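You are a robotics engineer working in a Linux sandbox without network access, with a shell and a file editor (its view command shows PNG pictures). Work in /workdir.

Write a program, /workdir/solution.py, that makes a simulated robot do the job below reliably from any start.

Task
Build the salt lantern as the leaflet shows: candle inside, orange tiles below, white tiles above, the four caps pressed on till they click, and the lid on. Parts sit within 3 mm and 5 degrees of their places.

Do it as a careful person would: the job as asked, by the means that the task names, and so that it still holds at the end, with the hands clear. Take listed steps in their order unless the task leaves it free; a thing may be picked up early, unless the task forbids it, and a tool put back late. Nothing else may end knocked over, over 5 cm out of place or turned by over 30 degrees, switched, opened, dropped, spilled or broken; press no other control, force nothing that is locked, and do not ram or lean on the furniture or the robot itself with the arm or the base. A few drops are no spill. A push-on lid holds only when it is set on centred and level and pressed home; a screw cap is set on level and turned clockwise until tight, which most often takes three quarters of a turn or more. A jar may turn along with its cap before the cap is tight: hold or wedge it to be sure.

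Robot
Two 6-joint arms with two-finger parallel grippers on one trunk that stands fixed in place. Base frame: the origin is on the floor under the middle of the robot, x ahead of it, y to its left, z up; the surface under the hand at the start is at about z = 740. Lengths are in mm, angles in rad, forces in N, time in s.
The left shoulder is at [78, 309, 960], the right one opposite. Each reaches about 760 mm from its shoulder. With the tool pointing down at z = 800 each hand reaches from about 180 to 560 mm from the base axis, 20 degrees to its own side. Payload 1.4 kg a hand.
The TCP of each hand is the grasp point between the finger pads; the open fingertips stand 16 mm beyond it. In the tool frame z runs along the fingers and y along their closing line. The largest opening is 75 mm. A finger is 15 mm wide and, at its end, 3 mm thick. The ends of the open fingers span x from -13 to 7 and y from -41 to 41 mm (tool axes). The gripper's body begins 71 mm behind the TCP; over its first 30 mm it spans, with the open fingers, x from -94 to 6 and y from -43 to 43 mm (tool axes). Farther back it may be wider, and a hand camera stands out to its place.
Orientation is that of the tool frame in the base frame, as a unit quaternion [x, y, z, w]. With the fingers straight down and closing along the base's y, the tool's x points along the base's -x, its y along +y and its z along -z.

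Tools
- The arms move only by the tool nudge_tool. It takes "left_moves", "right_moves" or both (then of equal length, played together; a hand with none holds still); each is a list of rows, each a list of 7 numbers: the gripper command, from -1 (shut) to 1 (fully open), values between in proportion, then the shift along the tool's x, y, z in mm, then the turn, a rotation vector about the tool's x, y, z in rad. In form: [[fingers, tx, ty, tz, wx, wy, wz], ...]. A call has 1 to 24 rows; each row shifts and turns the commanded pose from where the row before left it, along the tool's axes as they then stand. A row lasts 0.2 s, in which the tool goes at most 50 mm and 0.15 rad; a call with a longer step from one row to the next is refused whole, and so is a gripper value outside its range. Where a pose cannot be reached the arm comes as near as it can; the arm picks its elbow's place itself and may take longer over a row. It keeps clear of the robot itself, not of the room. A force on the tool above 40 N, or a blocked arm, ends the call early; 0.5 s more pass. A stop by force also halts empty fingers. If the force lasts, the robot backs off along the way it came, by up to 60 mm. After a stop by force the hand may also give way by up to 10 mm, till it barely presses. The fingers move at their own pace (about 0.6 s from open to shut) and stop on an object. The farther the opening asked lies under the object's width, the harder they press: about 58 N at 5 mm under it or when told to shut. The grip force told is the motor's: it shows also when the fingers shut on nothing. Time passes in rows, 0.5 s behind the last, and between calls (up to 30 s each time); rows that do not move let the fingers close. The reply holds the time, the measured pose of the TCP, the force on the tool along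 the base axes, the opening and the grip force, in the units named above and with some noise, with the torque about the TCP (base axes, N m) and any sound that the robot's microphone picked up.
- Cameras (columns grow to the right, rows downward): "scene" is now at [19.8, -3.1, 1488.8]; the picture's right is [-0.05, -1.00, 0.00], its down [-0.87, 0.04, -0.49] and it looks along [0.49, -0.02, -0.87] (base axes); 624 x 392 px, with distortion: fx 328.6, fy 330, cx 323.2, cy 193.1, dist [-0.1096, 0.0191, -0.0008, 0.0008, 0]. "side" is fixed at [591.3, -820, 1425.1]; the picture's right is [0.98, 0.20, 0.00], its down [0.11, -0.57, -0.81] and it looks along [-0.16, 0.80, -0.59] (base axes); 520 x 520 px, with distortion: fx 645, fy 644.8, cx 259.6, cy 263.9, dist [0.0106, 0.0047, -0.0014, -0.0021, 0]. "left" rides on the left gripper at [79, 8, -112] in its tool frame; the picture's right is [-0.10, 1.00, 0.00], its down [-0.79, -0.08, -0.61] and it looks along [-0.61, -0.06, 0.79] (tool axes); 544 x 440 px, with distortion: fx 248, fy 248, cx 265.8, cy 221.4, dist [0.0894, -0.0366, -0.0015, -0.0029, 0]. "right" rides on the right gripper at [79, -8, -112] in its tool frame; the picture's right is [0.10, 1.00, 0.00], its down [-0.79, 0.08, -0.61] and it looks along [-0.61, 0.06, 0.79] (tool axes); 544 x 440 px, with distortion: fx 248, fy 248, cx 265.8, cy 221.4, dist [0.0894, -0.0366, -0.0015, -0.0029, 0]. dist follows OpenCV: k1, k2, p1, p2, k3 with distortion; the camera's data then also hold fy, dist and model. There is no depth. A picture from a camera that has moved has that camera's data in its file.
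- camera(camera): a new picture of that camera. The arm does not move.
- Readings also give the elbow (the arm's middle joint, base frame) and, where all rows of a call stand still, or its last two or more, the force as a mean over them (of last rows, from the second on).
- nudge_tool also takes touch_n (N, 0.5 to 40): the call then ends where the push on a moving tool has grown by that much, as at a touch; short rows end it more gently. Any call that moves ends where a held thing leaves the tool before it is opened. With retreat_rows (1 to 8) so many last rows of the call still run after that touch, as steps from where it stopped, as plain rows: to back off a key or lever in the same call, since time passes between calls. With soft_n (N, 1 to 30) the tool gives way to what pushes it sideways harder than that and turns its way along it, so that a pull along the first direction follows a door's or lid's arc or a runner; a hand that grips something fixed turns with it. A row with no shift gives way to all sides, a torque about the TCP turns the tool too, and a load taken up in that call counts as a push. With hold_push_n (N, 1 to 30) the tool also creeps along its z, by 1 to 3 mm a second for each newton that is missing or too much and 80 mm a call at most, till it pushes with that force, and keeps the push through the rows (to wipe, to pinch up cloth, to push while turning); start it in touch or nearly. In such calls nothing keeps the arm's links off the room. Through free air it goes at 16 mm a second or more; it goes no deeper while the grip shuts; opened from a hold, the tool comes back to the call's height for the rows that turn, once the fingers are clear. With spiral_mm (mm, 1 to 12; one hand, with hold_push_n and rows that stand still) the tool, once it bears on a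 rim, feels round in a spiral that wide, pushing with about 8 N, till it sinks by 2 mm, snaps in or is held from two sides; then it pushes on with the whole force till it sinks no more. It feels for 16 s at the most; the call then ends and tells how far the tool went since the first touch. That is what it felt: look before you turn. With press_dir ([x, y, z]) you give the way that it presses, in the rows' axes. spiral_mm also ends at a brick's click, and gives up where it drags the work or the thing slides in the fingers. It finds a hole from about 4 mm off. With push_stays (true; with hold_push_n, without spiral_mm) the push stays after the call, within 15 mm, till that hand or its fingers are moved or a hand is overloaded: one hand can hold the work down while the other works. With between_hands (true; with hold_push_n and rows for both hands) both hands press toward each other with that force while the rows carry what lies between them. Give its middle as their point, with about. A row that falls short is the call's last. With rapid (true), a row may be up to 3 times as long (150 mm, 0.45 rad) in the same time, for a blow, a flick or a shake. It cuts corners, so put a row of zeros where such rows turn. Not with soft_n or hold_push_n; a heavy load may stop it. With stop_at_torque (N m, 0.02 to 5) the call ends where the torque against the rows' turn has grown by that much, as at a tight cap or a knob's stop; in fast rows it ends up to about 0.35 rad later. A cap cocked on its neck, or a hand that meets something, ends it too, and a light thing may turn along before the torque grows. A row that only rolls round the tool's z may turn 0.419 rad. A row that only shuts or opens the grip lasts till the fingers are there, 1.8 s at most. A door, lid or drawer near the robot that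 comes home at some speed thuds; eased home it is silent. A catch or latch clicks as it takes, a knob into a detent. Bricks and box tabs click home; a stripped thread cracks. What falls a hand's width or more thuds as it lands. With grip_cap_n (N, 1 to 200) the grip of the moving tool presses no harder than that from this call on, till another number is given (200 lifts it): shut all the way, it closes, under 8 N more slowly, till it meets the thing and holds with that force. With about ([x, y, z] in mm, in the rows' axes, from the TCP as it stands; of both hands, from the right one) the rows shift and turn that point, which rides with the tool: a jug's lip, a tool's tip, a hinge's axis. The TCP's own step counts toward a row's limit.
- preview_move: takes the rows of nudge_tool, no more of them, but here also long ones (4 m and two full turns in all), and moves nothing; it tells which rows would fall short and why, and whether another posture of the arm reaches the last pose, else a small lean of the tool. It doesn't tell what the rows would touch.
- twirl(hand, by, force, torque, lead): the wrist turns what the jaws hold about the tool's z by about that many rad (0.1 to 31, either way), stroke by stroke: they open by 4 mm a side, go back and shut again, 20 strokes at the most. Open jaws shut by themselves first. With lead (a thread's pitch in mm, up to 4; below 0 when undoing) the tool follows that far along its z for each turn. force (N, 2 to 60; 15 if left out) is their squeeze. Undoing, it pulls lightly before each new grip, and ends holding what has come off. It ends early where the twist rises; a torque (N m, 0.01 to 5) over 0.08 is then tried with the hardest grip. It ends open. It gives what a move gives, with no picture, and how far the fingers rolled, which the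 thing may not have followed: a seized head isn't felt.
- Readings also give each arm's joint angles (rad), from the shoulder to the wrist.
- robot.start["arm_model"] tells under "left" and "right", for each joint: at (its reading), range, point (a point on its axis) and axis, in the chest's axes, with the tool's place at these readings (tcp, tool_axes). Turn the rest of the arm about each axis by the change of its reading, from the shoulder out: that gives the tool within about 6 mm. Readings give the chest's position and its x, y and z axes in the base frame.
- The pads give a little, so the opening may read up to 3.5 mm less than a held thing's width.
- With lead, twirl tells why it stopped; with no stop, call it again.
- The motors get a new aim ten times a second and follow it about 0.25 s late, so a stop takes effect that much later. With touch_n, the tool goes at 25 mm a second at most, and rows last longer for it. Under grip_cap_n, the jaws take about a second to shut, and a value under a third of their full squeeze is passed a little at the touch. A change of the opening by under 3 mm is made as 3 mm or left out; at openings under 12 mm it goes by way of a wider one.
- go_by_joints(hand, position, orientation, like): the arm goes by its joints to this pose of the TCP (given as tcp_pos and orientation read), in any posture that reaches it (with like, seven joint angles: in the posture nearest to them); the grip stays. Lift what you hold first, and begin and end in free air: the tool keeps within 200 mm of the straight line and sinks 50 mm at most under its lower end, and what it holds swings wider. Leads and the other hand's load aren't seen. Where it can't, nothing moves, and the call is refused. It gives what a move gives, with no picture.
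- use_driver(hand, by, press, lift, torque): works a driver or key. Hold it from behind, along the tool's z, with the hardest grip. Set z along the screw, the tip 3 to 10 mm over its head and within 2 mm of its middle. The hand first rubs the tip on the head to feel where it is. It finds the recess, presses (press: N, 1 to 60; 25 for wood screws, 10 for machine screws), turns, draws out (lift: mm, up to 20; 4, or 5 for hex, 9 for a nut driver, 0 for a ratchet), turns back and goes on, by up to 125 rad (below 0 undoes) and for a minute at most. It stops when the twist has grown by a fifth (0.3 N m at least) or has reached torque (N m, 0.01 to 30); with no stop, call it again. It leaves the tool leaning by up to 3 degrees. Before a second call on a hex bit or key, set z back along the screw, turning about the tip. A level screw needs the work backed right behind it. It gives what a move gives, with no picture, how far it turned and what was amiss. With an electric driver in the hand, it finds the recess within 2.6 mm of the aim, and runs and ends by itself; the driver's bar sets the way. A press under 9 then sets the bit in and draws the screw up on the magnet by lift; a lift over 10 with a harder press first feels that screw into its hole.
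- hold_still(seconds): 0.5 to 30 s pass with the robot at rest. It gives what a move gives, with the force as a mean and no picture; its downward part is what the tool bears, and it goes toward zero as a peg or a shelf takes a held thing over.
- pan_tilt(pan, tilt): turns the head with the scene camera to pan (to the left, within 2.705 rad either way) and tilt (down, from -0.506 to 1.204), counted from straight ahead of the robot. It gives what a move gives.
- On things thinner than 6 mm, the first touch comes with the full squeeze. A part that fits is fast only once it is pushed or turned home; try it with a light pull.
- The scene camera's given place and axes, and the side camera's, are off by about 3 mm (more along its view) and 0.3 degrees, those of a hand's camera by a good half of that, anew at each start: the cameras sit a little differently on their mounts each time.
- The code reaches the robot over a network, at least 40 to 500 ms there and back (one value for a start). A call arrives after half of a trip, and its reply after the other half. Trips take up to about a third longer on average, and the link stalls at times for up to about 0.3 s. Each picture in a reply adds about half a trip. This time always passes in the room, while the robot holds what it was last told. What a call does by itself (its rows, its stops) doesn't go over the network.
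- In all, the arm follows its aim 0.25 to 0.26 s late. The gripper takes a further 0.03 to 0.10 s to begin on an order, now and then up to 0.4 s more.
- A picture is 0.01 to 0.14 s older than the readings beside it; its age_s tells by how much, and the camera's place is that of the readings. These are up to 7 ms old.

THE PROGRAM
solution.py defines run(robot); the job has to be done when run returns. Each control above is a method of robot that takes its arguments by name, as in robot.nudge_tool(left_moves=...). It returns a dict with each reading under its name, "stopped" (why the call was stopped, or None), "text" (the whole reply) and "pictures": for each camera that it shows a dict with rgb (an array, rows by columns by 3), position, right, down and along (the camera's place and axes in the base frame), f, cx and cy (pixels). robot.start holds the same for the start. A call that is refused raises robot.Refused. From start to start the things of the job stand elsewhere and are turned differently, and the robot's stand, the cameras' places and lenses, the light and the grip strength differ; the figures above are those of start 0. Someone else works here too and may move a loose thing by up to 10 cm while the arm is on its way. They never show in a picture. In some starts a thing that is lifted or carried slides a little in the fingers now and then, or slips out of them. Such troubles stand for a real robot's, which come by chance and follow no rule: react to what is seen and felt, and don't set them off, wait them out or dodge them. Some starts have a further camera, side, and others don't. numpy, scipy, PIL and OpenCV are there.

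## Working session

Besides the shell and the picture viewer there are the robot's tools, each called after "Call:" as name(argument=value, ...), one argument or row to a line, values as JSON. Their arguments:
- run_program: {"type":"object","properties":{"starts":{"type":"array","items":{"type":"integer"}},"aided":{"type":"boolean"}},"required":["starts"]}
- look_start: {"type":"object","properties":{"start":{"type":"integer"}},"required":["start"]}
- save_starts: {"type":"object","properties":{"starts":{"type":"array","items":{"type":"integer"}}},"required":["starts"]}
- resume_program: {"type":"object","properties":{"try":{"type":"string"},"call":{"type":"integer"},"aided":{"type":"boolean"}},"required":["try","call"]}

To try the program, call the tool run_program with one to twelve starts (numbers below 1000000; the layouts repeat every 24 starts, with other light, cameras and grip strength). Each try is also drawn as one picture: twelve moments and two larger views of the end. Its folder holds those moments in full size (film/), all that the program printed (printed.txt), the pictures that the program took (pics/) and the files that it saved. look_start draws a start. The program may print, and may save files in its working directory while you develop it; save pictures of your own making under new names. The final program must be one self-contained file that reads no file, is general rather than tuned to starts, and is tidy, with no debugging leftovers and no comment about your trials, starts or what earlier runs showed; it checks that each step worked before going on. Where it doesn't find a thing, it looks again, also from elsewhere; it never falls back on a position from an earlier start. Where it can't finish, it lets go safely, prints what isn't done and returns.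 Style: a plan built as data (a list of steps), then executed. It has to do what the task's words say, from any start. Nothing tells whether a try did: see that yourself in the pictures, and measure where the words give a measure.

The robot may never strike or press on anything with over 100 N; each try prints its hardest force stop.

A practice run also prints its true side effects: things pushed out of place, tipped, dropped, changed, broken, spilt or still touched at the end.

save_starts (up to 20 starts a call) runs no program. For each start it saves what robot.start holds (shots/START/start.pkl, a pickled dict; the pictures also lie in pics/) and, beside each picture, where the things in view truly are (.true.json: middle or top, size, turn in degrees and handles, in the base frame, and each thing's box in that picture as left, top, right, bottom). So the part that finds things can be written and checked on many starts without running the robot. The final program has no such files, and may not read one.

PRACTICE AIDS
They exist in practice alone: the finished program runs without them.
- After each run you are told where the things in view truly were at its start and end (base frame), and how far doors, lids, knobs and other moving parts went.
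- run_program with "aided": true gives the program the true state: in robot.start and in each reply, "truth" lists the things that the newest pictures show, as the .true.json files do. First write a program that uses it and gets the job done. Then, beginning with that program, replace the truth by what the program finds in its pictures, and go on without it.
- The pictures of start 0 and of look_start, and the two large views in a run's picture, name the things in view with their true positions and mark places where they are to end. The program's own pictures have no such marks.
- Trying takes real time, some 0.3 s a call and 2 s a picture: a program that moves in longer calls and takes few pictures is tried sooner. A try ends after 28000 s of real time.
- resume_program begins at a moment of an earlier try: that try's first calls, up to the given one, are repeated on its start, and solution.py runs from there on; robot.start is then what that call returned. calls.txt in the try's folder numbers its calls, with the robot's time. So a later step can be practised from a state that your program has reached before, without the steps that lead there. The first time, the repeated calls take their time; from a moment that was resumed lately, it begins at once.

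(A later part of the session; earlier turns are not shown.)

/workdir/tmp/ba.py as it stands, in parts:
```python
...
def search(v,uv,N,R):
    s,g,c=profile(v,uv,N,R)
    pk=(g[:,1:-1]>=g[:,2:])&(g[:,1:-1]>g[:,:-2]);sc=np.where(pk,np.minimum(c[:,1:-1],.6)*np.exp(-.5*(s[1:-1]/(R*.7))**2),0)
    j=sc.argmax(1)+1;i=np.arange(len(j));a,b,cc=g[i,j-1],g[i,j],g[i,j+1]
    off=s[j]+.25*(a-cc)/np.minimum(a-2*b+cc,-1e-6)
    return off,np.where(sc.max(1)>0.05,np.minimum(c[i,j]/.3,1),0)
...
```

```bash
cd /workdir && ls runs | tail -20 && cat runs/014_start14/printed.txt | head -250
```

```text
003_start4
004_start0
005_start0
006_start0
007_start0
008_start0
009_start41
010_start0
011_start0
012_start0
013_start10
013_start14
014_start10
014_start12
014_start14
014_start4
    v2 left ok [ 3.03 -3.05  1.9 ] 
    v3 left ok [-1.71  0.74  0.01] 
    v4 left ok [ 1.46 -0.03 -3.09] pos0.51
    v5 right ok [5.48 5.69 2.87] 
    v6 right ok [ 0.47 -2.51  0.66] 
    v7 right ok [ 0.67 -0.95 -1.51] 
## state at call 19 candle
== take candle [520.3 349.4 740.0] left tilt 30 yaw 0 cost 0.4 pinch [0.0 0.0 30.0] t=42
    v8 left ok [ 2.8   2.81 -0.65] 
      candle steady fit 1.00/86 (9.0:0.0 s4.4) d[-0.2 0.2 -0.1 -0.0 -0.0 -0.8] TRUE [-10.1 -1.9 0.1] tilt 0/0.0
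    c23 creep err [-1.1 -0.1 -0.1]  F [-0.5 0.6 0.5] 
    v9 left ok [-0.23 -1.71 -0.25] lid0.52
      candle MOVED fit 0.89/87 (7.4:1.2 s0.9) d[-0.8 0.4 -0.0 0.0 -0.0 0.2] TRUE [-9.2 -2.3 0.1] tilt 0/0.0 was 6.0:2.7
    c25 creep err [-1.2 -0.2 -0.5]  F [0.2 0.8 -1.2] 
    c26 creep err [-1.0 -0.1 -1.9]  F [-0.7 0.5 0.0] 
    c27 creep err [0.5 -0.2 1.8]  F [-0.4 0.1 0.2] 
    v10 left ok [ 0.05  0.75 -0.25] lid0.55
      candle steady fit 0.84/89 (7.4:1.5 s1.2) d[-0.1 -0.0 -0.0 0.0 -0.0 0.4] TRUE [-9.2 -2.2 0.2] tilt 0/0.1
    c29 grip 0 -> 37.1, tool moved [0.0 0.1 0.1]
    v11 left ok [ 0.02 -0.11 -0.02] 
      candle(held) steady fit 0.94/59 (6.9:0.6 s1.7) d[-0.0 0.0 0.4 -0.0 -0.4 0.1] TRUE [-9.0 -1.9 -0.2] tilt 0/0.6
    c31 creep err [0.1 -0.5 0.8]  F [0.0 0.3 0.4] 
    v12 left ok [ 0.28 -0.36 -0.58] 
      candle(held) MOVED fit 0.96/60 (7.2:0.3 s1.9) d[0.0 -0.2 0.2 -0.2 3.0 0.2] TRUE [-10.6 -1.8 -0.7] tilt 1/2.9 was 6.4:1.1
    v13 left ok [-2.42 -0.94 -4.13] 
      candle(held) steady fit 0.89/60 (6.7:0.8 s1.1) d[-0.1 0.0 0.1 0.0 -0.1 0.0] TRUE [-10.6 0.9 -1.4] tilt 3/0.0
    c37 creep err [-2.2 0.2 -0.6] miss [-2.3 0.4 10.4 0.3 0.1 -0.2] F [-2.6 3.1 -0.7] 
    v14 left ok [ 0.88 -0.08  0.67] 
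      candle(held) steady fit 0.96/59 (7.2:0.3 s1.1) d[-0.1 0.0 0.0 0.0 -0.0 -0.0] TRUE [-11.2 1.2 -1.0] tilt 2/0.4
    c39 creep err [-1.0 -0.2 0.1] miss [-1.1 -0.3 2.5 -0.0 0.1 -0.2] F [-0.1 0.0 0.9] (0, 0, -1.5)
    c40 creep err [-0.7 -0.6 3.5] miss [-0.4 -0.6 1.6 -0.0 -0.4 0.1] F [-0.3 0.7 0.2] 
    c41 grip 64 -> 64.0, tool moved [0.6 -0.8 -0.0]
    c42 creep err [-1.5 1.3 -2.4]  F [1.3 -2.2 0.2] 
    v15 left ok [-0.26 -0.15 -0.25] 
## state at call 44 post
== take post [521.2 101.2 752.9] left tilt 35 yaw 0 cost 1.1 pinch [0.0 0.0 104.0] t=85
    v16 left ok [-0.53 -0.97  0.43] can0.49
      post steady fit 0.83/126 (6.1:2.2 s1.1) d[0.0 0.0 -0.0 -0.0 0.0 -0.0] TRUE [-11.2 0.8 0.1] tilt 0/0.1
    c48 creep err [-1.1 -0.7 0.8]  F [-0.7 0.0 0.1] 
    v17 left ok [-0.09  1.03 -0.6 ] pos0.55 lid0.33 can0.41
      post steady fit 0.88/183 (6.4:1.5 s0.6) d[-0.0 -0.0 -0.0 -0.0 0.0 0.0] TRUE [-11.2 0.8 0.1] tilt 0/0.1
    c50 grip 0 -> 21.3, tool moved [-0.1 0.0 0.1]
    v18 left ok [ 0.22 -0.08 -0.02] pos0.44 lid0.32 can0.41
      post(held) steady fit 0.85/105 (4.7:1.0 s0.9) d[0.5 0.0 -0.2 0.0 -0.3 -0.0] TRUE [-11.5 0.6 1.3] tilt 0/0.4
    c52 creep err [-1.3 -0.8 1.2]  F [-0.1 1.3 -0.6] 
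    v19 left ok [0.38 0.88 0.05] can0.53
      post(held) steady fit 0.93/131 (6.0:1.0 s1.0) d[-0.0 -0.2 0.0 -0.2 -0.0 -0.1] TRUE [-11.7 0.4 1.1] tilt 1/0.1
    v20 left ok [-0.35  0.56 -3.88] 
      post(held) MOVED fit 0.90/133 (6.2:0.9 s1.4) d[0.5 0.2 -2.4 0.1 0.9 -0.0] TRUE [-12.6 1.3 0.8] tilt 1/2.0 was 4.5:2.6
    c57 creep err [-1.5 -0.9 -0.4] miss [-1.4 -1.2 15.6 -0.1 -0.1 -0.2] F [0.8 0.7 -0.7] 
    v21 left ok [-1.22 -0.9  -0.84] 
      post(held) steady fit 0.92/133 (6.2:0.9 s0.4) d[-0.0 0.0 0.0 0.0 0.0 0.0] TRUE [-13.0 1.4 0.3] tilt 1/0.2
    c59 creep err [0.0 0.1 -4.8] miss [-0.2 0.1 2.7 0.0 0.1 -0.1] F [0.9 -1.2 0.2] (0, 0, -1.5)
    c60 creep err [-0.7 -0.4 2.5] miss [-0.1 -0.8 0.5 -0.2 -0.4 0.1] F [-0.3 -0.6 -0.8] 
    c61 grip 42 -> 42.2, tool moved [0.1 0.0 0.5]
    c62 creep err [-1.1 0.3 -2.1]  F [2.6 -5.2 -0.3] 
    v22 left ok [ 0.52  0.21 -0.83] 
## state at call 64 post
== take post [519.2 171.1 752.9] left tilt 30 yaw 0 cost 1.0 pinch [0.0 0.0 104.0] t=120
    v23 left ok [ 0.02 -0.19  0.9 ] 
      post steady fit 0.83/117 (6.5:1.7 s1.0) d[0.0 0.0 -0.0 -0.0 0.0 -0.1] TRUE [-11.2 0.7 0.1] tilt 0/0.2
    c68 creep err [-2.4 0.1 -0.4]  F [0.4 1.0 -0.3] 
    v24 left ok [0.28 0.69 0.27] 
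      post steady fit 0.87/173 (6.8:1.5 s0.7) d[0.0 0.0 -0.0 -0.0 0.0 0.0] TRUE [-11.2 0.6 0.1] tilt 0/0.2
    c70 creep err [-2.0 0.5 -0.3]  F [-0.8 0.4 -0.3] 
    c71 creep err [-0.1 -0.4 -0.5]  F [-0.3 -0.4 0.9] 
    v25 left ok [ 0.01 -0.12  0.15] 
      post steady fit 0.85/134 (5.7:1.5 s0.4) d[0.0 -0.0 -0.0 0.0 0.0 -0.0] TRUE [-11.2 0.6 0.1] tilt 0/0.2
    c73 grip 0 -> 21.3, tool moved [-0.1 0.1 -0.3]
    v26 left ok [ 0.13 -0.02  0.28] 
      post(held) steady fit 0.81/100 (4.4:1.2 s1.4) d[0.0 0.5 0.3 0.2 0.1 -0.1] TRUE [-11.5 0.8 0.7] tilt 0/0.2
    c75 creep err [-1.4 0.0 -0.7]  F [-1.0 0.4 -0.9] 
    v27 left ok [0.24 0.65 0.15] 
      post(held) steady fit 0.91/124 (6.0:1.0 s0.8) d[-0.5 0.1 -0.1 0.1 0.3 0.1] TRUE [-11.2 0.2 -0.2] tilt 1/1.0
    v28 left ok [ 0.77  2.24 -0.33] 
      post(held) steady fit 0.94/158 (7.2:0.9 s1.3) d[-0.0 0.0 -0.1 -0.0 0.1 0.2] TRUE [-11.4 0.7 -0.5] tilt 0/0.3
    c81 creep err [-1.3 0.2 2.0] miss [0.0 -0.9 18.0 0.2 -0.1 -0.2] F [-1.0 0.5 -0.2] 
    v29 left ok [-0.93 -0.78 -0.42] rac0.57
      post(held) steady fit 0.91/158 (6.8:1.3 s0.6) d[0.0 0.0 -0.0 0.0 0.0 0.0] TRUE [-10.8 1.0 -0.3] tilt 0/0.2
    c83 creep err [-1.3 -0.2 -3.5] miss [0.1 -1.0 4.0 0.1 0.1 -0.2] F [2.1 -2.3 0.0] (0, 0, -1.5)
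    c84 creep err [-0.0 -0.5 3.1] miss [0.6 0.1 1.1 0.1 -0.1 -0.0] F [0.9 -0.8 -0.3] 
    c85 grip 42 -> 42.2, tool moved [-0.4 -0.3 -0.3]
    c86 creep err [-1.7 0.2 -2.8]  F [-0.5 0.7 -0.1] 
    v30 left ok [ 0.47  0.68 -0.31] 
## state at call 88 post
== take post [591.1 102.9 752.7] left tilt 60 yaw 0 cost 3.4 pinch [0.0 0.0 104.0] t=161
    v31 left ok [-1.82 -2.02  0.07] 
      post steady fit 0.88/209 (7.1:1.6 s0.9) d[-0.0 0.0 -0.0 0.0 -0.0 0.0] TRUE [-11.2 0.9 0.4] tilt 0/0.2
    c93 creep err [-1.5 0.1 0.0]  F [-1.1 0.2 0.3] 
    v32 left ok [0.07 1.09 0.33] 
      post steady fit 0.90/251 (5.2:1.4 s0.4) d[-0.0 0.0 -0.0 0.0 -0.0 0.0] TRUE [-11.2 0.9 0.4] tilt 0/0.2
    c95 creep err [-2.4 0.2 -1.5]  F [-1.8 0.0 0.9] 
    c96 creep err [0.0 -0.5 -0.1]  F [0.1 -0.1 -0.2] 
    v33 left ok [-0.18 -0.06  0.11] 
      post steady fit 0.91/253 (5.2:1.4 s0.2) d[-0.0 0.0 0.0 0.0 -0.0 0.0] TRUE [-11.2 0.9 0.4] tilt 0/0.2
    c98 grip 0 -> 21.3, tool moved [-0.4 -0.8 -0.4]
    v34 left ok [0.17 0.84 0.24] 
      post(held) steady fit 0.92/212 (4.9:1.2 s1.3) d[-0.4 -0.8 -0.1 -0.4 0.1 -0.1] TRUE [-11.5 1.1 1.3] tilt 0/0.2
    c100 creep err [-0.2 0.5 1.4]  F [-1.6 1.5 -0.2] 
    v35 left ok [-0.25  0.51 -0.77] 
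      post(held) steady fit 0.91/238 (4.8:1.3 s0.5) d[-0.2 -0.1 0.0 -0.1 0.1 -0.1] TRUE [-11.7 0.6 0.3] tilt 1/0.7
    v36 left ok [-0.15  2.25 -1.67] rac0.39
      post(held) steady fit 0.89/238 (4.1:2.0 s0.8) d[-0.2 0.1 -0.0 0.0 0.1 -0.1] TRUE [-10.8 1.8 0.9] tilt 1/0.3
    c106 creep err [-2.3 -1.2 -4.1] miss [-1.1 3.2 11.9 0.4 -0.1 -0.1] F [-2.6 2.6 0.0] 
    v37 left ok [0.05 1.22 0.04] rac0.43 can0.44
      post(held) steady fit 0.88/238 (4.5:1.6 s0.5) d[-0.0 0.0 -0.0 0.0 -0.0 -0.1] TRUE [-9.9 1.4 1.2] tilt 0/0.4
    c108 creep err [1.1 0.5 4.3] miss [0.3 -1.8 11.8 -0.4 0.1 0.1] F [-1.2 0.3 -0.1] (0, 0, -1.5)
    c109 creep err [-0.8 -0.0 1.7] miss [-0.0 0.7 17.7 -0.1 -0.0 -0.2] F [-0.3 1.0 0.4] 
    v38 left ok [ 0.2   0.35 -0.28] rac0.37
      post(held) steady fit 0.88/238 (4.2:1.9 s0.4) d[-0.0 0.0 0.0 0.0 -0.0 -0.1] TRUE [-10.7 2.0 0.8] tilt 0/0.0
    c111 creep err [1.9 0.7 4.2] miss [0.3 -3.1 11.8 -0.6 0.2 0.3] F [-0.9 0.1 1.8] (0, 0, -1.5)
    c112 creep err [-0.2 0.6 -0.5] miss [1.7 0.3 15.5 0.0 0.1 -0.0] F [0.2 -1.0 0.0] 
    v39 left ok [-0.03  0.31 -0.65] rac0.39 can0.53
      post(held) steady fit 0.89/238 (4.3:1.8 s0.4) d[0.0 0.0 0.0 0.0 -0.0 -0.1] TRUE [-10.0 1.2 0.4] tilt 1/0.1
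    c114 creep err [1.6 1.8 3.9] miss [2.7 -2.6 11.4 -0.5 0.2 0.5] F [0.4 0.3 1.6] (0, 0, -1.5)
    c115 creep err [-0.6 -0.0 2.5] miss [-1.6 0.4 18.5 -0.1 0.2 0.1] F [-1.0 0.7 -0.2] 
    v40 left ok [-0.11  0.24  0.06] rac0.33
      post(held) steady fit 0.89/238 (4.3:1.9 s0.4) d[0.1 0.0 0.0 0.0 -0.0 -0.1] TRUE [-10.7 1.5 0.7] tilt 1/0.1
    c117 creep err [0.9 -0.0 3.5] miss [-1.6 -1.9 11.1 -0.5 0.1 0.2] F [-3.2 1.9 3.2] (0, 0, -1.5)
    c118 creep err [-1.7 0.7 0.4] miss [0.7 1.8 20.4 0.0 0.0 -0.0] F [-1.0 0.3 -0.9] 
    v41 left ok [-0.02  0.05 -0.78] rac0.40
      post(held) steady fit 0.91/239 (4.7:1.5 s0.4) d[0.4 -0.0 0.0 -0.0 -0.3 -0.1] TRUE [-10.0 1.8 0.5] tilt 1/0.9
    c121 creep err [-0.6 0.6 -0.2] miss [0.4 0.7 15.8 0.1 0.1 -0.1] F [-0.3 -0.7 -0.2] 
    v42 left ok [-0.4  -0.14 -0.04] rac0.36
      post(held) steady fit 0.86/239 (3.9:2.3 s0.4) d[0.1 0.0 0.0 0.0 -0.1 -0.1] TRUE [-10.1 2.1 0.4] tilt 0/0.2
    c123 creep err [-0.2 0.9 3.9] miss [0.7 -0.2 11.5 -0.2 0.1 0.1] F [-0.2 -0.5 3.0] (0, 0, -1.5)
    c124 creep err [-2.3 0.8 -3.8] miss [3.2 3.1 12.3 0.4 0.1 -0.1] F [0.4 0.7 -0.4] 
    v43 left ok [0.08 0.3  0.12] rac0.42 can0.50
      post(held) steady fit 0.86/239 (4.1:2.1 s0.3) d[0.1 0.0 0.0 0.0 -0.1 -0.1] TRUE [-10.7 1.8 0.9] tilt 0/0.4
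    c126 creep err [1.1 1.5 3.9] miss [3.5 -2.0 11.4 -0.5 0.3 0.5] F [1.1 -0.5 1.7] (0, 0, -1.5)
    c127 creep err [-1.5 1.5 -0.6] miss [-1.1 2.1 15.4 0.4 0.0 0.1] F [-0.7 0.5 -1.1] 
    v44 left ok [-0.56 -0.21  0.05] rac0.34
      post(held) steady fit 0.89/239 (4.5:1.7 s0.3) d[0.1 0.0 0.0 -0.0 -0.1 -0.1] TRUE [-10.0 1.6 0.8] tilt 0/0.4
    c129 creep err [-0.9 1.4 -7.1] miss [-0.6 0.6 0.3 -0.1 -0.3 0.1] F [1.7 -2.3 0.4] (0, 0, -1.5)
    c130 creep err [-0.7 -0.3 2.3] miss [-0.9 0.2 0.4 -0.3 0.3 -0.2] F [-0.7 0.9 0.5] 
    c131 grip 42 -> 42.2, tool moved [0.2 -0.4 1.3]
    c132 creep err [-2.0 0.7 -4.4]  F [2.9 -0.7 -0.5] 
    v45 left ok [ 0.68  0.68 -0.22] rac0.31
## state at call 134 post
== take post [588.6 173.6 752.7] left tilt 35 yaw 0 cost 1.1 pinch [0.0 0.0 104.0] t=253
    v46 left ok [ 0.25 -2.49  1.21] 
      post steady fit 0.89/182 (8.0:1.3 s1.5) d[0.1 -0.0 -0.0 0.0 0.0 0.0] TRUE [-10.3 0.5 0.4] tilt 0/0.1
    c138 creep err [-1.8 0.1 0.0]  F [-0.5 -0.3 0.3] 
    v47 left ok [0.26 0.93 0.35] 
      post steady fit 0.88/208 (7.0:1.7 s1.3) d[-0.0 0.0 -0.0 -0.0 0.0 -0.0] TRUE [-10.3 0.5 0.4] tilt 0/0.1
    c140 creep err [-2.5 1.2 -1.2]  F [0.1 -0.5 0.3] 
    c141 creep err [-2.1 -1.1 -0.3]  F [-1.2 1.0 0.3] 
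    c142 creep err [-0.1 1.8 0.3]  F [2.8 -1.0 -0.6] 
    v48 left ok [-0.14 -1.21 -0.33] 
      post steady fit 0.86/211 (6.7:2.3 s0.5) d[-0.0 0.0 0.0 0.0 0.0 -0.0] TRUE [-10.3 0.5 0.4] tilt 0/0.1
    c144 grip 0 -> 21.3, tool moved [-0.2 -0.5 -0.1]
    v49 left ok [0.12 0.48 0.22] 
      post(held) steady fit 0.89/174 (5.6:1.6 s1.7) d[-0.8 0.7 -0.2 0.4 0.5 -0.0] TRUE [-10.7 1.2 1.4] tilt 0/0.7
    c146 creep err [-0.9 1.6 0.2]  F [0.7 0.3 -0.3] 
    v50 left ok [-0.1  -0.45 -0.09] 
      post(held) steady fit 0.83/220 (6.4:2.8 s1.0) d[0.5 -0.1 -0.1 -0.0 -0.2 -0.1] TRUE [-9.9 0.4 0.7] tilt 1/0.3
    v51 left ok [ 0.28  0.74 -0.74] 
      post(held) steady fit 0.85/220 (6.5:2.7 s0.6) d[0.1 -0.0 0.0 -0.0 -0.0 0.0] TRUE [-10.8 0.7 0.5] tilt 1/0.6
    c151 creep err [-2.0 1.2 0.6] miss [2.1 -1.3 16.6 -0.0 -0.1 -0.1] F [0.8 -0.6 0.1] 
    v52 left ok [-0.16 -0.74 -0.61] 
      post(held) steady fit 0.90/117 (6.0:1.1 s0.4) d[0.0 0.0 0.0 0.0 0.0 -0.1] TRUE [-10.9 1.9 1.3] tilt 1/0.1
    c153 creep err [-2.4 1.5 3.9] miss [2.4 -2.1 11.4 -0.3 0.0 -0.1] F [0.0 -0.8 3.8] (0, 0, -1.5)
    c154 creep err [-1.9 1.6 -2.8] miss [2.6 -1.8 13.2 -0.1 -0.4 0.2] F [-3.3 2.3 -1.6] 
    v53 left ok [-0.68 -1.04  0.09] 
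      post(held) steady fit 0.87/107 (5.6:1.3 s0.4) d[0.0 0.0 0.0 0.0 0.0 -0.1] TRUE [-10.3 1.9 1.0] tilt 1/0.4
    c156 creep err [-2.1 1.0 3.9] miss [1.9 -1.0 11.4 0.0 0.1 0.0] F [-0.8 1.0 2.0] (0, 0, -1.5)
    c157 creep err [-1.9 0.7 -1.4] miss [3.2 -0.4 14.6 0.1 0.0 -0.0] F [0.5 0.0 -0.6] 
    v54 left ok [ 0.23  0.37 -0.22] 
      post(held) steady fit 0.86/109 (5.5:1.5 s0.5) d[0.0 0.0 0.0 -0.0 0.0 -0.1] TRUE [-10.0 1.7 0.8] tilt 1/0.2
    c159 creep err [-2.3 0.8 3.8] miss [3.4 -1.1 11.3 -0.2 0.1 -0.2] F [-1.2 0.1 3.5] (0, 0, -1.5)
    c160 creep err [-2.3 1.0 -1.7] miss [1.5 -1.3 14.3 -0.1 -0.3 -0.1] F [-0.1 -1.3 -1.3] 
    v55 left ok [-0.55 -1.04 -0.31] 
      post(held) steady fit 0.88/113 (5.8:1.3 s0.6) d[-0.0 -0.0 0.0 -0.0 0.0 -0.0] TRUE [-10.2 1.6 1.2] tilt 1/0.4
    c162 creep err [-2.7 0.9 3.6] miss [1.4 -0.9 11.1 0.0 0.0 -0.1] F [0.1 0.0 2.5] (0, 0, -1.5)
    c163 creep err [-2.9 0.4 1.3] miss [3.1 -0.4 21.3 0.0 -0.1 -0.0] F [-0.8 2.3 0.2] 
    v56 left ok [0.38 0.92 0.01] 
      post(held) steady fit 0.87/199 (6.2:2.3 s1.4) d[0.0 -0.4 0.0 -0.2 -0.0 -0.0] TRUE [-10.1 1.5 1.1] tilt 1/0.6
    c166 creep err [-2.1 0.2 0.4] miss [1.9 0.0 16.4 0.1 0.1 0.0] F [-0.5 -0.8 -0.1] 
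    v57 left ok [-0.49 -0.87 -0.2 ] 
      post(held) steady fit 0.80/120 (5.7:1.4 s0.6) d[-0.1 -0.0 0.0 -0.0 0.0 -0.0] TRUE [-10.6 1.4 1.0] tilt 1/0.1
    c168 creep err [-2.3 0.5 3.4] miss [2.3 -0.6 10.9 -0.1 0.0 -0.2] F [-2.6 1.5 3.5] (0, 0, -1.5)
    c169 creep err [-2.5 1.1 -1.2] miss [5.2 -1.3 14.7 -0.1 -0.1 0.1] F [0.5 -0.1 -0.6] 
    v58 left ok [ 0.08  0.27 -0.05] 
      post(held) steady fit 0.90/105 (5.9:1.0 s0.3) d[-0.0 0.0 0.0 -0.0 0.0 -0.0] TRUE [-10.0 1.3 0.5] tilt 1/0.3
    c171 creep err [-2.8 1.0 3.6] miss [5.0 -1.2 11.1 -0.1 0.1 0.1] F [-0.9 1.1 1.3] (0, 0, -1.5)
    c172 creep err [-2.5 0.1 1.4] miss [-0.0 0.1 17.4 0.1 0.0 0.1] F [0.3 -0.6 -0.3] 
    v59 left ok [-0.49 -0.62 -0.1 ] 
      post(held) steady fit 0.83/129 (5.8:1.4 s0.5) d[-0.1 -0.0 -0.0 -0.0 0.0 -0.0] TRUE [-10.7 1.3 0.9] tilt 1/0.1
    c174 creep err [-2.7 -1.1 -4.1] miss [0.6 1.4 3.4 0.2 -0.2 -0.2] F [-2.8 2.3 -0.4] (0, 0, -1.5)
    c175 creep err [-0.3 -0.1 3.9] miss [-0.7 0.1 1.9 0.1 0.5 0.2] F [-1.1 0.4 -0.6] 
    c176 grip 42 -> 42.2, tool moved [-0.3 -0.1 -1.6]
    c177 creep err [-2.8 0.5 -0.3]  F [4.2 -4.4 0.2] 
    v60 left ok [ 0.24  0.87 -0.59] 
## state at call 179 orange tile
== take orange tile [356.6 -292.2 751.3] right tilt 30 yaw 0 cost 4.7 pinch [10.0 0.0 45.0] t=338
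    v61 right ok [-0.2  -1.2   0.32] 
      orange tile steady fit 0.88/94 (4.2:0.6 s0.8) d[0.0 -0.0 0.0 -0.0 -0.0 0.1] TRUE [-10.2 1.0 -0.3] tilt 0/0.0
    c184 creep err [-0.5 -0.1 0.1]  F [-0.6 0.2 0.0] 
    v62 right ok [-0.32  0.5  -0.17] 
      orange tile steady fit 0.93/88 (4.1:0.5 s0.8) d[-0.0 0.1 -0.0 0.1 0.0 -0.0] TRUE [-10.4 0.9 -0.3] tilt 0/0.2
    c186 grip 0 -> 6.9, tool moved [0.2 -0.0 -0.2]
    v63 right ok [-0.22  0.17  0.23] 
      orange tile(held) steady fit 0.96/43 (2.7:0.2 s0.5) d[-0.0 -0.1 0.1 -0.1 0.1 0.0] TRUE [-10.3 0.6 0.4] tilt 0/0.2
    c188 creep err [-0.6 -0.5 0.2]  F [-1.4 -0.2 -1.0] 
    v64 right ok [-0.21 -0.44  0.2 ] bas0.56
      orange tile(held) steady fit 0.91/96 (4.0:0.7 s2.1) d[0.1 -0.4 0.1 -0.3 0.4 -0.2] TRUE [-11.1 1.5 -0.5] tilt 0/0.6
    v65 right ok [-1.26  3.71 -3.08] 
      orange tile(held) steady fit 0.94/96 (4.5:0.2 s1.4) d[-0.1 -0.1 -0.1 -0.1 0.2 -0.0] TRUE [-12.3 -1.0 -0.1] tilt 1/0.2
    c193 creep err [-0.8 0.1 -2.1] miss [-1.0 -0.1 106.9 -0.1 0.1 0.0] F [0.3 0.6 -1.6] 
    v66 right ok [-0.4   0.97 -0.5 ] 
      orange tile(held) steady fit 0.96/86 (4.0:0.3 s0.8) d[0.0 -0.0 -0.1 -0.0 0.1 0.0] TRUE [-12.7 -1.3 -0.1] tilt 1/0.2
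    c195 creep err [-4.0 -1.7 -7.8] miss [-5.3 -2.4 92.8 -0.7 1.2 0.0] F [0.1 0.8 -1.4] (0, 0, -1.5)
    c196 creep err [0.1 -0.7 -0.4] miss [0.2 -0.6 20.6 0.1 -0.2 0.2] F [0.2 0.2 -0.6] 
    c197 grip 22 -> 21.8, tool moved [-0.0 -0.0 0.1]
    c198 creep err [-1.1 -0.1 -1.7]  F [-0.3 -1.5 -0.5] 
    v67 right ok [-0.58  0.47 -0.47] lid0.43
## state at call 200 orange tile
== take orange tile [372.4 -211.2 751.4] right tilt 50 yaw 180 cost 11.4 pinch [0.0 0.0 45.0] t=380
    v68 right ok [-1.21  0.88  0.92] bas0.58 can0.20
      orange tile steady fit 0.89/98 (4.1:0.5 s1.0) d[0.0 0.1 -0.0 0.1 -0.0 -0.0] TRUE [-12.5 -1.0 -0.3] tilt 0/0.1
    c204 creep err [-0.7 -0.0 0.3]  F [0.1 -0.1 0.1] 
    v69 right ok [-0.56  0.1   0.67] ora0.43 can0.38
      orange tile steady fit 0.79/65 (3.2:0.8 s0.5) d[-0.0 -0.0 0.0 -0.0 0.0 -0.0] TRUE [-12.3 -0.9 -0.3] tilt 0/0.1
    c206 creep err [0.3 -0.1 0.6]  F [0.8 0.5 0.0] 
    v70 right ok [-0.13  0.14  0.11] ora0.47 can0.52
      orange tile steady fit 0.78/66 (3.1:1.0 s0.4) d[-0.0 -0.0 0.0 -0.0 0.0 -0.0] TRUE [-12.3 -0.8 -0.3] tilt 0/0.1
    c208 grip 0 -> 6.9, tool moved [-0.1 0.1 -0.1]
    v71 right ok [ 0.14 -0.11  0.25] ora0.50 bas0.60 can0.44
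      orange tile(held) steady fit 0.89/35 (2.1:0.3 s0.8) d[-0.1 -0.1 0.1 -0.0 0.1 -0.2] TRUE [-12.4 -0.8 0.5] tilt 0/0.3
    c210 creep err [-0.5 0.4 1.3]  F [-0.1 -1.1 -0.3] 
    v72 right ok [-0.12 -0.22  0.25] bas0.60 can0.17
      orange tile(held) steady fit 0.93/81 (3.8:0.2 s0.8) d[0.2 0.1 0.1 0.0 -0.0 0.1] TRUE [-12.9 -0.9 -0.6] tilt 0/0.5
    v73 right ok [ 2.17 -1.11 -2.9 ] 
      orange tile(held) steady fit 0.90/82 (3.7:0.3 s0.8) d[0.0 -0.0 -0.0 0.0 -0.0 0.0] TRUE [-11.4 -0.8 -0.5] tilt 0/0.3
    c216 creep err [0.9 0.8 -1.4] miss [0.8 -0.8 107.6 -0.0 0.0 0.0] F [-0.1 0.1 -0.6] 
    v74 right ok [-0.81 -1.5   0.57] can0.10
      orange tile(held) steady fit 0.84/63 (3.0:0.7 s0.8) d[0.0 -0.0 -0.0 -0.0 0.0 -0.0] TRUE [-11.7 -0.4 0.1] tilt 0/0.2
    c218 creep err [-0.7 -2.6 -7.0] miss [-3.8 1.7 93.3 0.9 1.3 -0.2] F [-0.7 -0.4 -0.6] (0, 0, -1.5)
    c219 creep err [0.7 0.7 1.0] miss [0.7 -0.7 46.0 -0.1 -0.0 0.1] F [0.2 -0.6 -0.4] 
    c220 grip 22 -> 21.8, tool moved [0.3 -0.3 -0.7]
    c221 creep err [-0.8 0.8 -2.0]  F [1.5 0.0 0.4] 
    v75 right ok [-0.47  0.01 -0.29] 
## state at call 223 orange tile
== take orange tile [470.9 -349.5 751.2] right tilt 30 yaw 0 cost 4.5 pinch [10.0 0.0 45.0] t=423
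    v76 right ok [ 0.74 -0.08 -0.5 ] 
      orange tile steady fit 0.83/102 (4.4:0.8 s1.4) d[-0.1 0.0 -0.0 -0.1 -0.1 0.0] TRUE [-11.9 0.4 -0.2] tilt 0/0.2
    c228 creep err [0.2 0.4 0.5]  F [-2.0 0.7 0.7] 
    v77 right ok [-0.04  0.1   0.11] 
      orange tile steady fit 0.95/93 (4.2:0.4 s0.8) d[-0.0 0.0 -0.0 0.1 0.0 0.0] TRUE [-12.0 0.4 -0.2] tilt 0/0.2
    c230 grip 0 -> 6.9, tool moved [0.3 0.4 -0.3]
```

```bash
cd /workdir && cat > tmp/summ.py <<'E'
import sys,re
for d in sys.argv[1:]:
    import os
    f=d+'/log.txt' if os.path.exists(d+'/log.txt') else d+'/printed.txt'
    out=[];cur=None
    for l in open(f):
        if l.startswith('== take'):
            m=re.match(r'== take (.*?) \[.*?\] (\w+) tilt (\S+)',l);cur=[m[1].replace(' tile','')[:4]+':'+m[2][0]+m[3],0,''];out.append(cur)
        elif cur and '-1.5)' in l: cur[1]+=1
        elif cur and 'MOVED' in l:
            v=[float(x) for x in re.search(r' d\[(.*?)\]',l)[1].split()]
            big=max(map(abs,v[:3]))>3 or max(map(abs,v[3:]))>4
            cur[2]+=('M' if big else 'm') if 'held' in l else ('N' if big else 'n')
        elif cur and 'LOST' in l: cur[2]+='L'
        elif cur and 'TROUBLE' in l: cur[2]+='<'+l.strip()[8:50]+'>'
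    print(d.split('/')[-1],' '.join('%s/%d%s'%tuple(c) for c in out))
E
python3 tmp/summ.py runs/014_*; grep -h "held) MOVED\|LOST" runs/014_*/printed.txt | cut -c1-170
```

```text
014_start10 cand:l25/1 post:l30/1 post:l35/1 post:l30/1 post:l30/1n oran:r25/1 oran:r35/1n oran:r25/1 oran:r25/1 whit:r25/1 whit:r30/1 whit:r30/1 whit:r35/1 fram:l30/1 cap:r30/1<the cap didn't click>
014_start12 cand:l30/1 post:l30/1 post:l30/1 post:l55/5 post:l30/1 oran:r30/2 oran:r45/1 oran:r25/1 oran:r25/1 whit:r30/1 whit:r45/2 whit:r30/1 whit:r30/2 fram:l25/1 cap:r30/1<the cap didn't click>
014_start14 cand:l30/1nm post:l35/1m post:l30/1 post:l60/7 post:l35/7 oran:r30/1 oran:r50/1 oran:r30/1 oran:r25/1 whit:r30/1n whit:r30/1M whit:r30/1 whit:r50/2 fram:r30/1 cap:r35/1<the cap didn't click>
014_start4 cand:l30/1 post:r35/2n post:l40/1nm post:r50/1 post:l40/1 oran:r25/2 oran:r45/1 oran:r25/4 oran:r25/1 whit:r30/1 whit:r45/1 whit:r30/1 whit:r30/2 fram:r30/1 cap:r30/1<the cap didn't click>
      candle(held) MOVED fit 0.96/60 (7.2:0.3 s1.9) d[0.0 -0.2 0.2 -0.2 3.0 0.2] TRUE [-10.6 -1.8 -0.7] tilt 1/2.9 was 6.4:1.1
      post(held) MOVED fit 0.90/133 (6.2:0.9 s1.4) d[0.5 0.2 -2.4 0.1 0.9 -0.0] TRUE [-12.6 1.3 0.8] tilt 1/2.0 was 4.5:2.6
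      white tile(held) MOVED fit 0.91/85 (3.9:0.3 s0.9) d[1.2 -0.2 -4.2 -0.3 -0.9 -0.1] TRUE [-13.0 0.0 0.8] tilt 1/0.3 was 2.6:1.3
      post(held) MOVED fit 0.76/157 (4.4:1.3 s1.2) d[0.6 1.2 1.7 -0.0 -0.4 0.1] TRUE [-9.0 4.1 -0.1] tilt 0/0.2 was 3.9:4.2
```

```bash
cd /workdir && sed -n '/== take frame/,$p' runs/014_start14/printed.txt | cut -c1-190
```

```text
== take frame [299.9 86.5 753.8] right tilt 30 yaw -90 cost 0.2 pinch [-46.5 0.0 6.8] t=666
    v121 right ok [-0.2   0.01 -0.2 ] 
      frame steady fit 0.96/360 (12.6:0.8 s3.0) d[0.0 0.0 0.1 0.0 0.0 0.0] TRUE [-12.0 -0.5 -0.3] tilt 0/0.1
    c361 creep err [0.6 -0.9 1.2]  F [1.5 3.0 -2.2] 
    v122 right ok [-1.31  0.42 -0.35] 
      frame steady fit 0.95/343 (11.8:1.2 s1.8) d[0.0 0.0 0.0 0.0 0.0 0.0] TRUE [-12.0 -0.5 -0.4] tilt 0/0.1
    c363 grip 0 -> 32.0, tool moved [0.3 -0.1 0.2]
    v123 right ok [-0.09  0.38  0.05] 
      frame(held) steady fit 0.95/326 (11.4:1.0 s1.4) d[0.1 -0.0 0.2 0.1 0.2 -0.0] TRUE [-11.8 -0.6 0.5] tilt 0/0.1
    c365 creep err [-0.6 -1.1 0.5]  F [0.1 -0.4 -1.1] 
    v124 right ok [-0.39 -0.01 -0.48] 
      frame(held) steady fit 0.98/326 (11.9:0.5 s0.5) d[0.0 0.0 0.1 0.1 -0.0 -0.0] TRUE [-12.2 -0.2 -0.5] tilt 0/0.6
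    v125 right ok [-1.65  1.8  -0.13] pos0.42 lid0.56
      frame(held) steady fit 0.93/326 (11.8:0.7 s0.9) d[0.0 0.0 -0.0 -0.0 0.0 0.0] TRUE [-12.7 -1.5 -0.1] tilt 1/0.6
    c371 creep err [-0.4 1.0 0.2] miss [-1.2 -0.5 24.9 -0.0 0.4 -0.0] F [-4.1 -2.7 -2.3] 
    v126 right ok [ 0.75 -1.39  0.54] 
      frame(held) steady fit 0.93/326 (11.5:1.0 s0.6) d[0.0 0.0 -0.0 -0.0 0.0 0.0] TRUE [-11.8 -1.4 0.1] tilt 1/0.5
    c373 creep err [-1.9 -1.0 -5.5] miss [1.0 -2.2 10.9 -0.6 -0.0 -0.1] F [-0.3 0.6 -1.5] (0, 0, -1.5)
    c374 creep err [0.5 -0.5 3.7] miss [0.4 0.5 1.6 0.4 0.2 -0.2] F [-0.7 0.4 -0.4] 
    c375 grip 55 -> 55.0, tool moved [0.9 0.2 0.2]
    c376 creep err [0.6 -0.3 0.4]  F [1.1 1.3 -0.4] 
    v127 right ok [-0.84  1.16 -1.04] 
## state at call 378 cap
== take cap [427.6 -490.1 739.9] right tilt 35 yaw 30 cost 6.5 pinch [0.0 0.0 4.7] t=702
    v128 right ok [ 0.24 -0.16  0.01] 
      cap steady fit 0.74/38 (3.4:1.3 s2.9) d[0.1 -0.0 0.0 -0.0 0.0 0.0] TRUE [-12.8 0.1 -0.5] tilt 0/0.1
    c383 creep err [0.6 0.4 0.2]  F [-0.8 0.0 -0.5] 
    v129 right ok [ 0.43 -0.38 -0.59] 
      cap steady fit 0.77/39 (3.5:1.1 s0.4) d[0.0 -0.0 -0.0 0.0 0.0 0.0] TRUE [-12.8 -0.0 -0.4] tilt 0/0.1
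    c385 grip 0 -> 16.8, tool moved [0.1 0.3 -0.3]
    v130 right ok [ 0.04 -0.28  0.32] 
      cap(held) steady fit 0.62/20 (1.6:1.0 s0.7) d[0.1 -0.0 -0.1 -0.2 0.2 0.2] TRUE [-12.9 -0.0 0.5] tilt 0/0.2
    c387 creep err [0.1 1.0 0.6]  F [-2.2 1.9 1.2] 
    v131 right ok [-0.22 -0.43  0.82] 
      cap(held) steady fit 1.00/21 (2.7:0.0 s0.7) d[0.1 0.0 -0.1 0.0 0.2 -0.0] TRUE [-13.5 -1.0 -0.5] tilt 1/0.6
    v132 right ok [ 0.86 -0.88 -0.22] pos0.59
      cap(held) steady fit 1.00/21 (2.7:0.0 s0.7) d[0.1 0.0 -0.0 0.2 0.2 -0.2] TRUE [-13.9 -1.4 1.1] tilt 1/0.6
    c393 creep err [0.7 -0.4 -0.3] miss [0.3 -0.6 13.7 0.2 0.1 0.0] F [1.6 0.5 0.2] 
    v133 right ok [-0.56  0.76 -0.22] pos0.35
      cap(held) steady fit 0.95/21 (2.5:0.1 s0.5) d[0.0 0.0 -0.0 0.1 0.2 -0.1] TRUE [-13.4 -1.5 1.2] tilt 1/0.4
    c395 creep err [-1.4 -1.1 -3.9] miss [-2.0 -0.2 1.5 0.3 0.6 0.1] F [0.7 1.0 0.2] (0, 0, -1.5)
    c396 creep err [-0.2 -0.7 0.9] miss [-0.4 -0.4 -0.1 0.2 -0.2 0.0] F [0.3 -1.1 6.3] (0, 0, -6)
    c397 creep err [0.1 -1.8 -0.2] miss [-0.8 -1.6 -1.2 0.1 0.1 -0.2] F [1.0 0.3 12.2] (0, 0, -12)
   !! None ['heard: snap']
    c398 creep err [-1.9 -3.6 -2.8] miss [-3.9 -2.2 -3.9 0.1 1.1 -0.1] F [0.0 0.1 16.1] (0, 0, -17)
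    c399 creep err [-4.1 -3.8 -5.7] miss [-5.9 -1.4 -6.8 -0.3 1.5 -0.3] F [0.4 -0.2 21.3] (0, 0, -22)
    c400 creep err [-5.1 -4.9 -11.9] miss [-7.5 -1.7 -13.0 -0.2 2.3 0.1] F [0.2 -0.1 24.7] (0, 0, -27)
    c401 creep err [-5.7 -3.9 -13.4] miss [-7.8 -0.6 -14.6 -0.4 2.7 -0.0] F [-3.1 -0.7 26.7] (0, 0, -32)
    c402 creep err [1.2 0.5 0.1] miss [1.4 -0.1 0.2 0.2 -0.2 -0.1] F [-0.7 -0.3 -1.3] 
TROUBLE the cap didn't click
Traceback (most recent call last):
  File "solution.py", line 1798, in run
    try: build_in(rig,step)
         ~~~~~~~~^^^^^^^^^^
  File "solution.py", line 1749, in new
    r = old(*a, **k)
  File "solution.py", line 1640, in build_in
    action(fitting)
    ~~~~~~^^^^^^^^^
  File "solution.py", line 1553, in press
    raise Trouble(f"the {self.thing.kind} didn't click")
<run_path>.Trouble: the cap didn't click
```

```bash
cd /workdir && python3 - <<'E'
import json
t=json.load(open('shots/0/pics/000_scene.true.json')) if __import__('os').path.exists('shots/0/pics/000_scene.true.json') else None
print(json.dumps(t)[:2500])
E
ls shots/0 shots/0/pics; ls -la --time-style=full-iso runs/014_start14 | sed -n '1,8p'; ls -lat --time-style=full-iso runs/014_start14 | sed -n '1,4p';  ls -lat --time-style=full-iso runs/014_start14 | tail -3; for d in 10 12 4; do ls -lat --time-style=full-iso runs/014_start$d | sed -n '2p;$p'; done; du -sh runs; df -h /workdir | tail -1
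```

```text
{"time_s": 0.0, "things": [{"name": "battery candle", "centre": [574.0, 345.0, 771.0], "size": [38.0, 38.0, 62.0], "yaw": 95.0, "tilt": 0, "foot_top_z": [740.0, 802.0], "box": [179, 142, 198, 162]}, {"name": "grooved post", "centre": [497.0, 186.0, 822.0], "size": [22.0, 22.0, 138.0], "yaw": 5.0, "tilt": 0, "foot_top_z": [753.0, 891.0], "box": [229, 142, 248, 176]}, {"name": "grooved post", "centre": [503.0, 116.0, 822.0], "size": [22.0, 22.0, 138.0], "yaw": 5.0, "tilt": 0, "foot_top_z": [753.0, 891.0], "box": [258, 138, 274, 173]}, {"name": "grooved post", "centre": [573.0, 121.0, 822.0], "size": [22.0, 22.0, 138.0], "yaw": -175.0, "tilt": 0, "foot_top_z": [753.0, 891.0], "box": [257, 114, 273, 151]}, {"name": "grooved post", "centre": [567.0, 191.0, 822.0], "size": [22.0, 22.0, 138.0], "yaw": -175.0, "tilt": 0, "foot_top_z": [753.0, 891.0], "box": [229, 118, 247, 154]}, {"name": "orange salt tile", "centre": [432.0, -232.0, 777.0], "size": [80.0, 8.0, 52.0], "yaw": 5.0, "tilt": 0, "foot_top_z": [751.0, 803.0], "box": [399, 165, 414, 202]}, {"name": "orange salt tile", "centre": [555.0, -261.0, 777.0], "size": [80.0, 8.0, 52.0], "yaw": 5.0, "tilt": 0, "foot_top_z": [751.0, 803.0], "box": [402, 127, 416, 160]}, {"name": "orange salt tile", "centre": [439.0, -311.0, 777.0], "size": [80.0, 8.0, 52.0], "yaw": 5.0, "tilt": 0, "foot_top_z": [751.0, 803.0], "box": [428, 162, 445, 197]}, {"name": "orange salt tile", "centre": [563.0, -341.0, 777.0], "size": [80.0, 8.0, 52.0], "yaw": 5.0, "tilt": 0, "foot_top_z": [751.0, 803.0], "box": [429, 124, 445, 157]}, {"name": "white salt tile", "centre": [552.0, -221.0, 777.0], "size": [80.0, 8.0, 52.0], "yaw": 5.0, "tilt": 0, "foot_top_z": [751.0, 803.0], "box": [388, 129, 401, 161]}, {"name": "white salt tile", "centre": [436.0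, -271.0, 777.0], "size": [80.0, 8.0, 52.0], "yaw": 5.0, "tilt": 0, "foot_top_z": [751.0, 803.0], "box": [414, 163, 429, 199]}, {"name": "white salt tile", "centre": [559.0, -301.0, 777.0], "size": [80.0, 8.0, 52.0], "yaw": 5.0, "tilt": 0, "foot_top_z": [751.0, 803.0], "box": [415, 126, 431, 159]}, {"name": "white salt tile", "centre": [443.0, -351.0, 777.0], "size": [80.0, 8.0, 52.0], "yaw": 5.0, "tilt": 0, "foot_top_z": [751.0, 803.0], "box": [443, 161, 460, 196]}, {"name": "walnut top frame", "centre": [368.0, 134.0, 759.0], "size": [126.0, 126.0, 11.0], "yaw": -89.0, "tilt": 0, "foot_top_z": [754.0, 765.0], "box": [233, 192, 287, 244]}, {"name": "brass lantern lid", "centre": [424.0, 318.0, 755
shots/0:
pics
start.pkl

shots/0/pics:
000_left.json
000_left.png
000_left.true.json
000_right.json
000_right.png
000_right.true.json
000_scene.json
000_scene.png
000_scene.true.json
000_side.json
000_side.png
000_side.true.json
total 54084
drwxr-xr-x  4 agent agent   12288 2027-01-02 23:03:47.328008010 +0000 .
drwxr-xr-x 18 agent agent    4096 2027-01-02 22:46:40.035976247 +0000 ..
-rw-r--r--  1 agent agent    8545 1970-01-01 00:00:00.000000000 +0000 calls.txt
drwxr-xr-x  2 agent agent    4096 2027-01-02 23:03:47.124008003 +0000 film
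-rw-r--r--  1 agent agent 1358876 1970-01-01 00:00:00.000000000 +0000 film.png
drwxr-xr-x  2 agent agent   12288 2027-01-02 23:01:52.206078840 +0000 pics
-rw-r--r--  1 agent agent   32634 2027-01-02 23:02:57.808006479 +0000 printed.txt
total 54084
drwxr-xr-x  4 agent agent   12288 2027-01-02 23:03:47.328008010 +0000 .
drwxr-xr-x  2 agent agent    4096 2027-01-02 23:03:47.124008003 +0000 film
-rw-r--r--  1 agent agent   32634 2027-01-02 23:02:57.808006479 +0000 printed.txt
drwxr-xr-x 18 agent agent    4096 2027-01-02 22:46:40.035976247 +0000 ..
-rw-r--r--  1 agent agent    8545 1970-01-01 00:00:00.000000000 +0000 calls.txt
-rw-r--r--  1 agent agent 1358876 1970-01-01 00:00:00.000000000 +0000 film.png
drwxr-xr-x  4 agent agent   12288 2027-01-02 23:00:39.840002213 +0000 .
-rw-r--r--  1 agent agent 1404419 1970-01-01 00:00:00.000000000 +0000 film.png
drwxr-xr-x  4 agent agent   12288 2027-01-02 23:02:20.688005331 +0000 .
-rw-r--r--  1 agent agent 1381031 1970-01-01 00:00:00.000000000 +0000 film.png
drwxr-xr-x  4 agent agent   12288 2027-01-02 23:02:42.908006018 +0000 .
-rw-r--r--  1 agent agent 1370043 1970-01-01 00:00:00.000000000 +0000 film.png
640M	runs
/dev/vda        252G  2.2G   79G   3% /
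```

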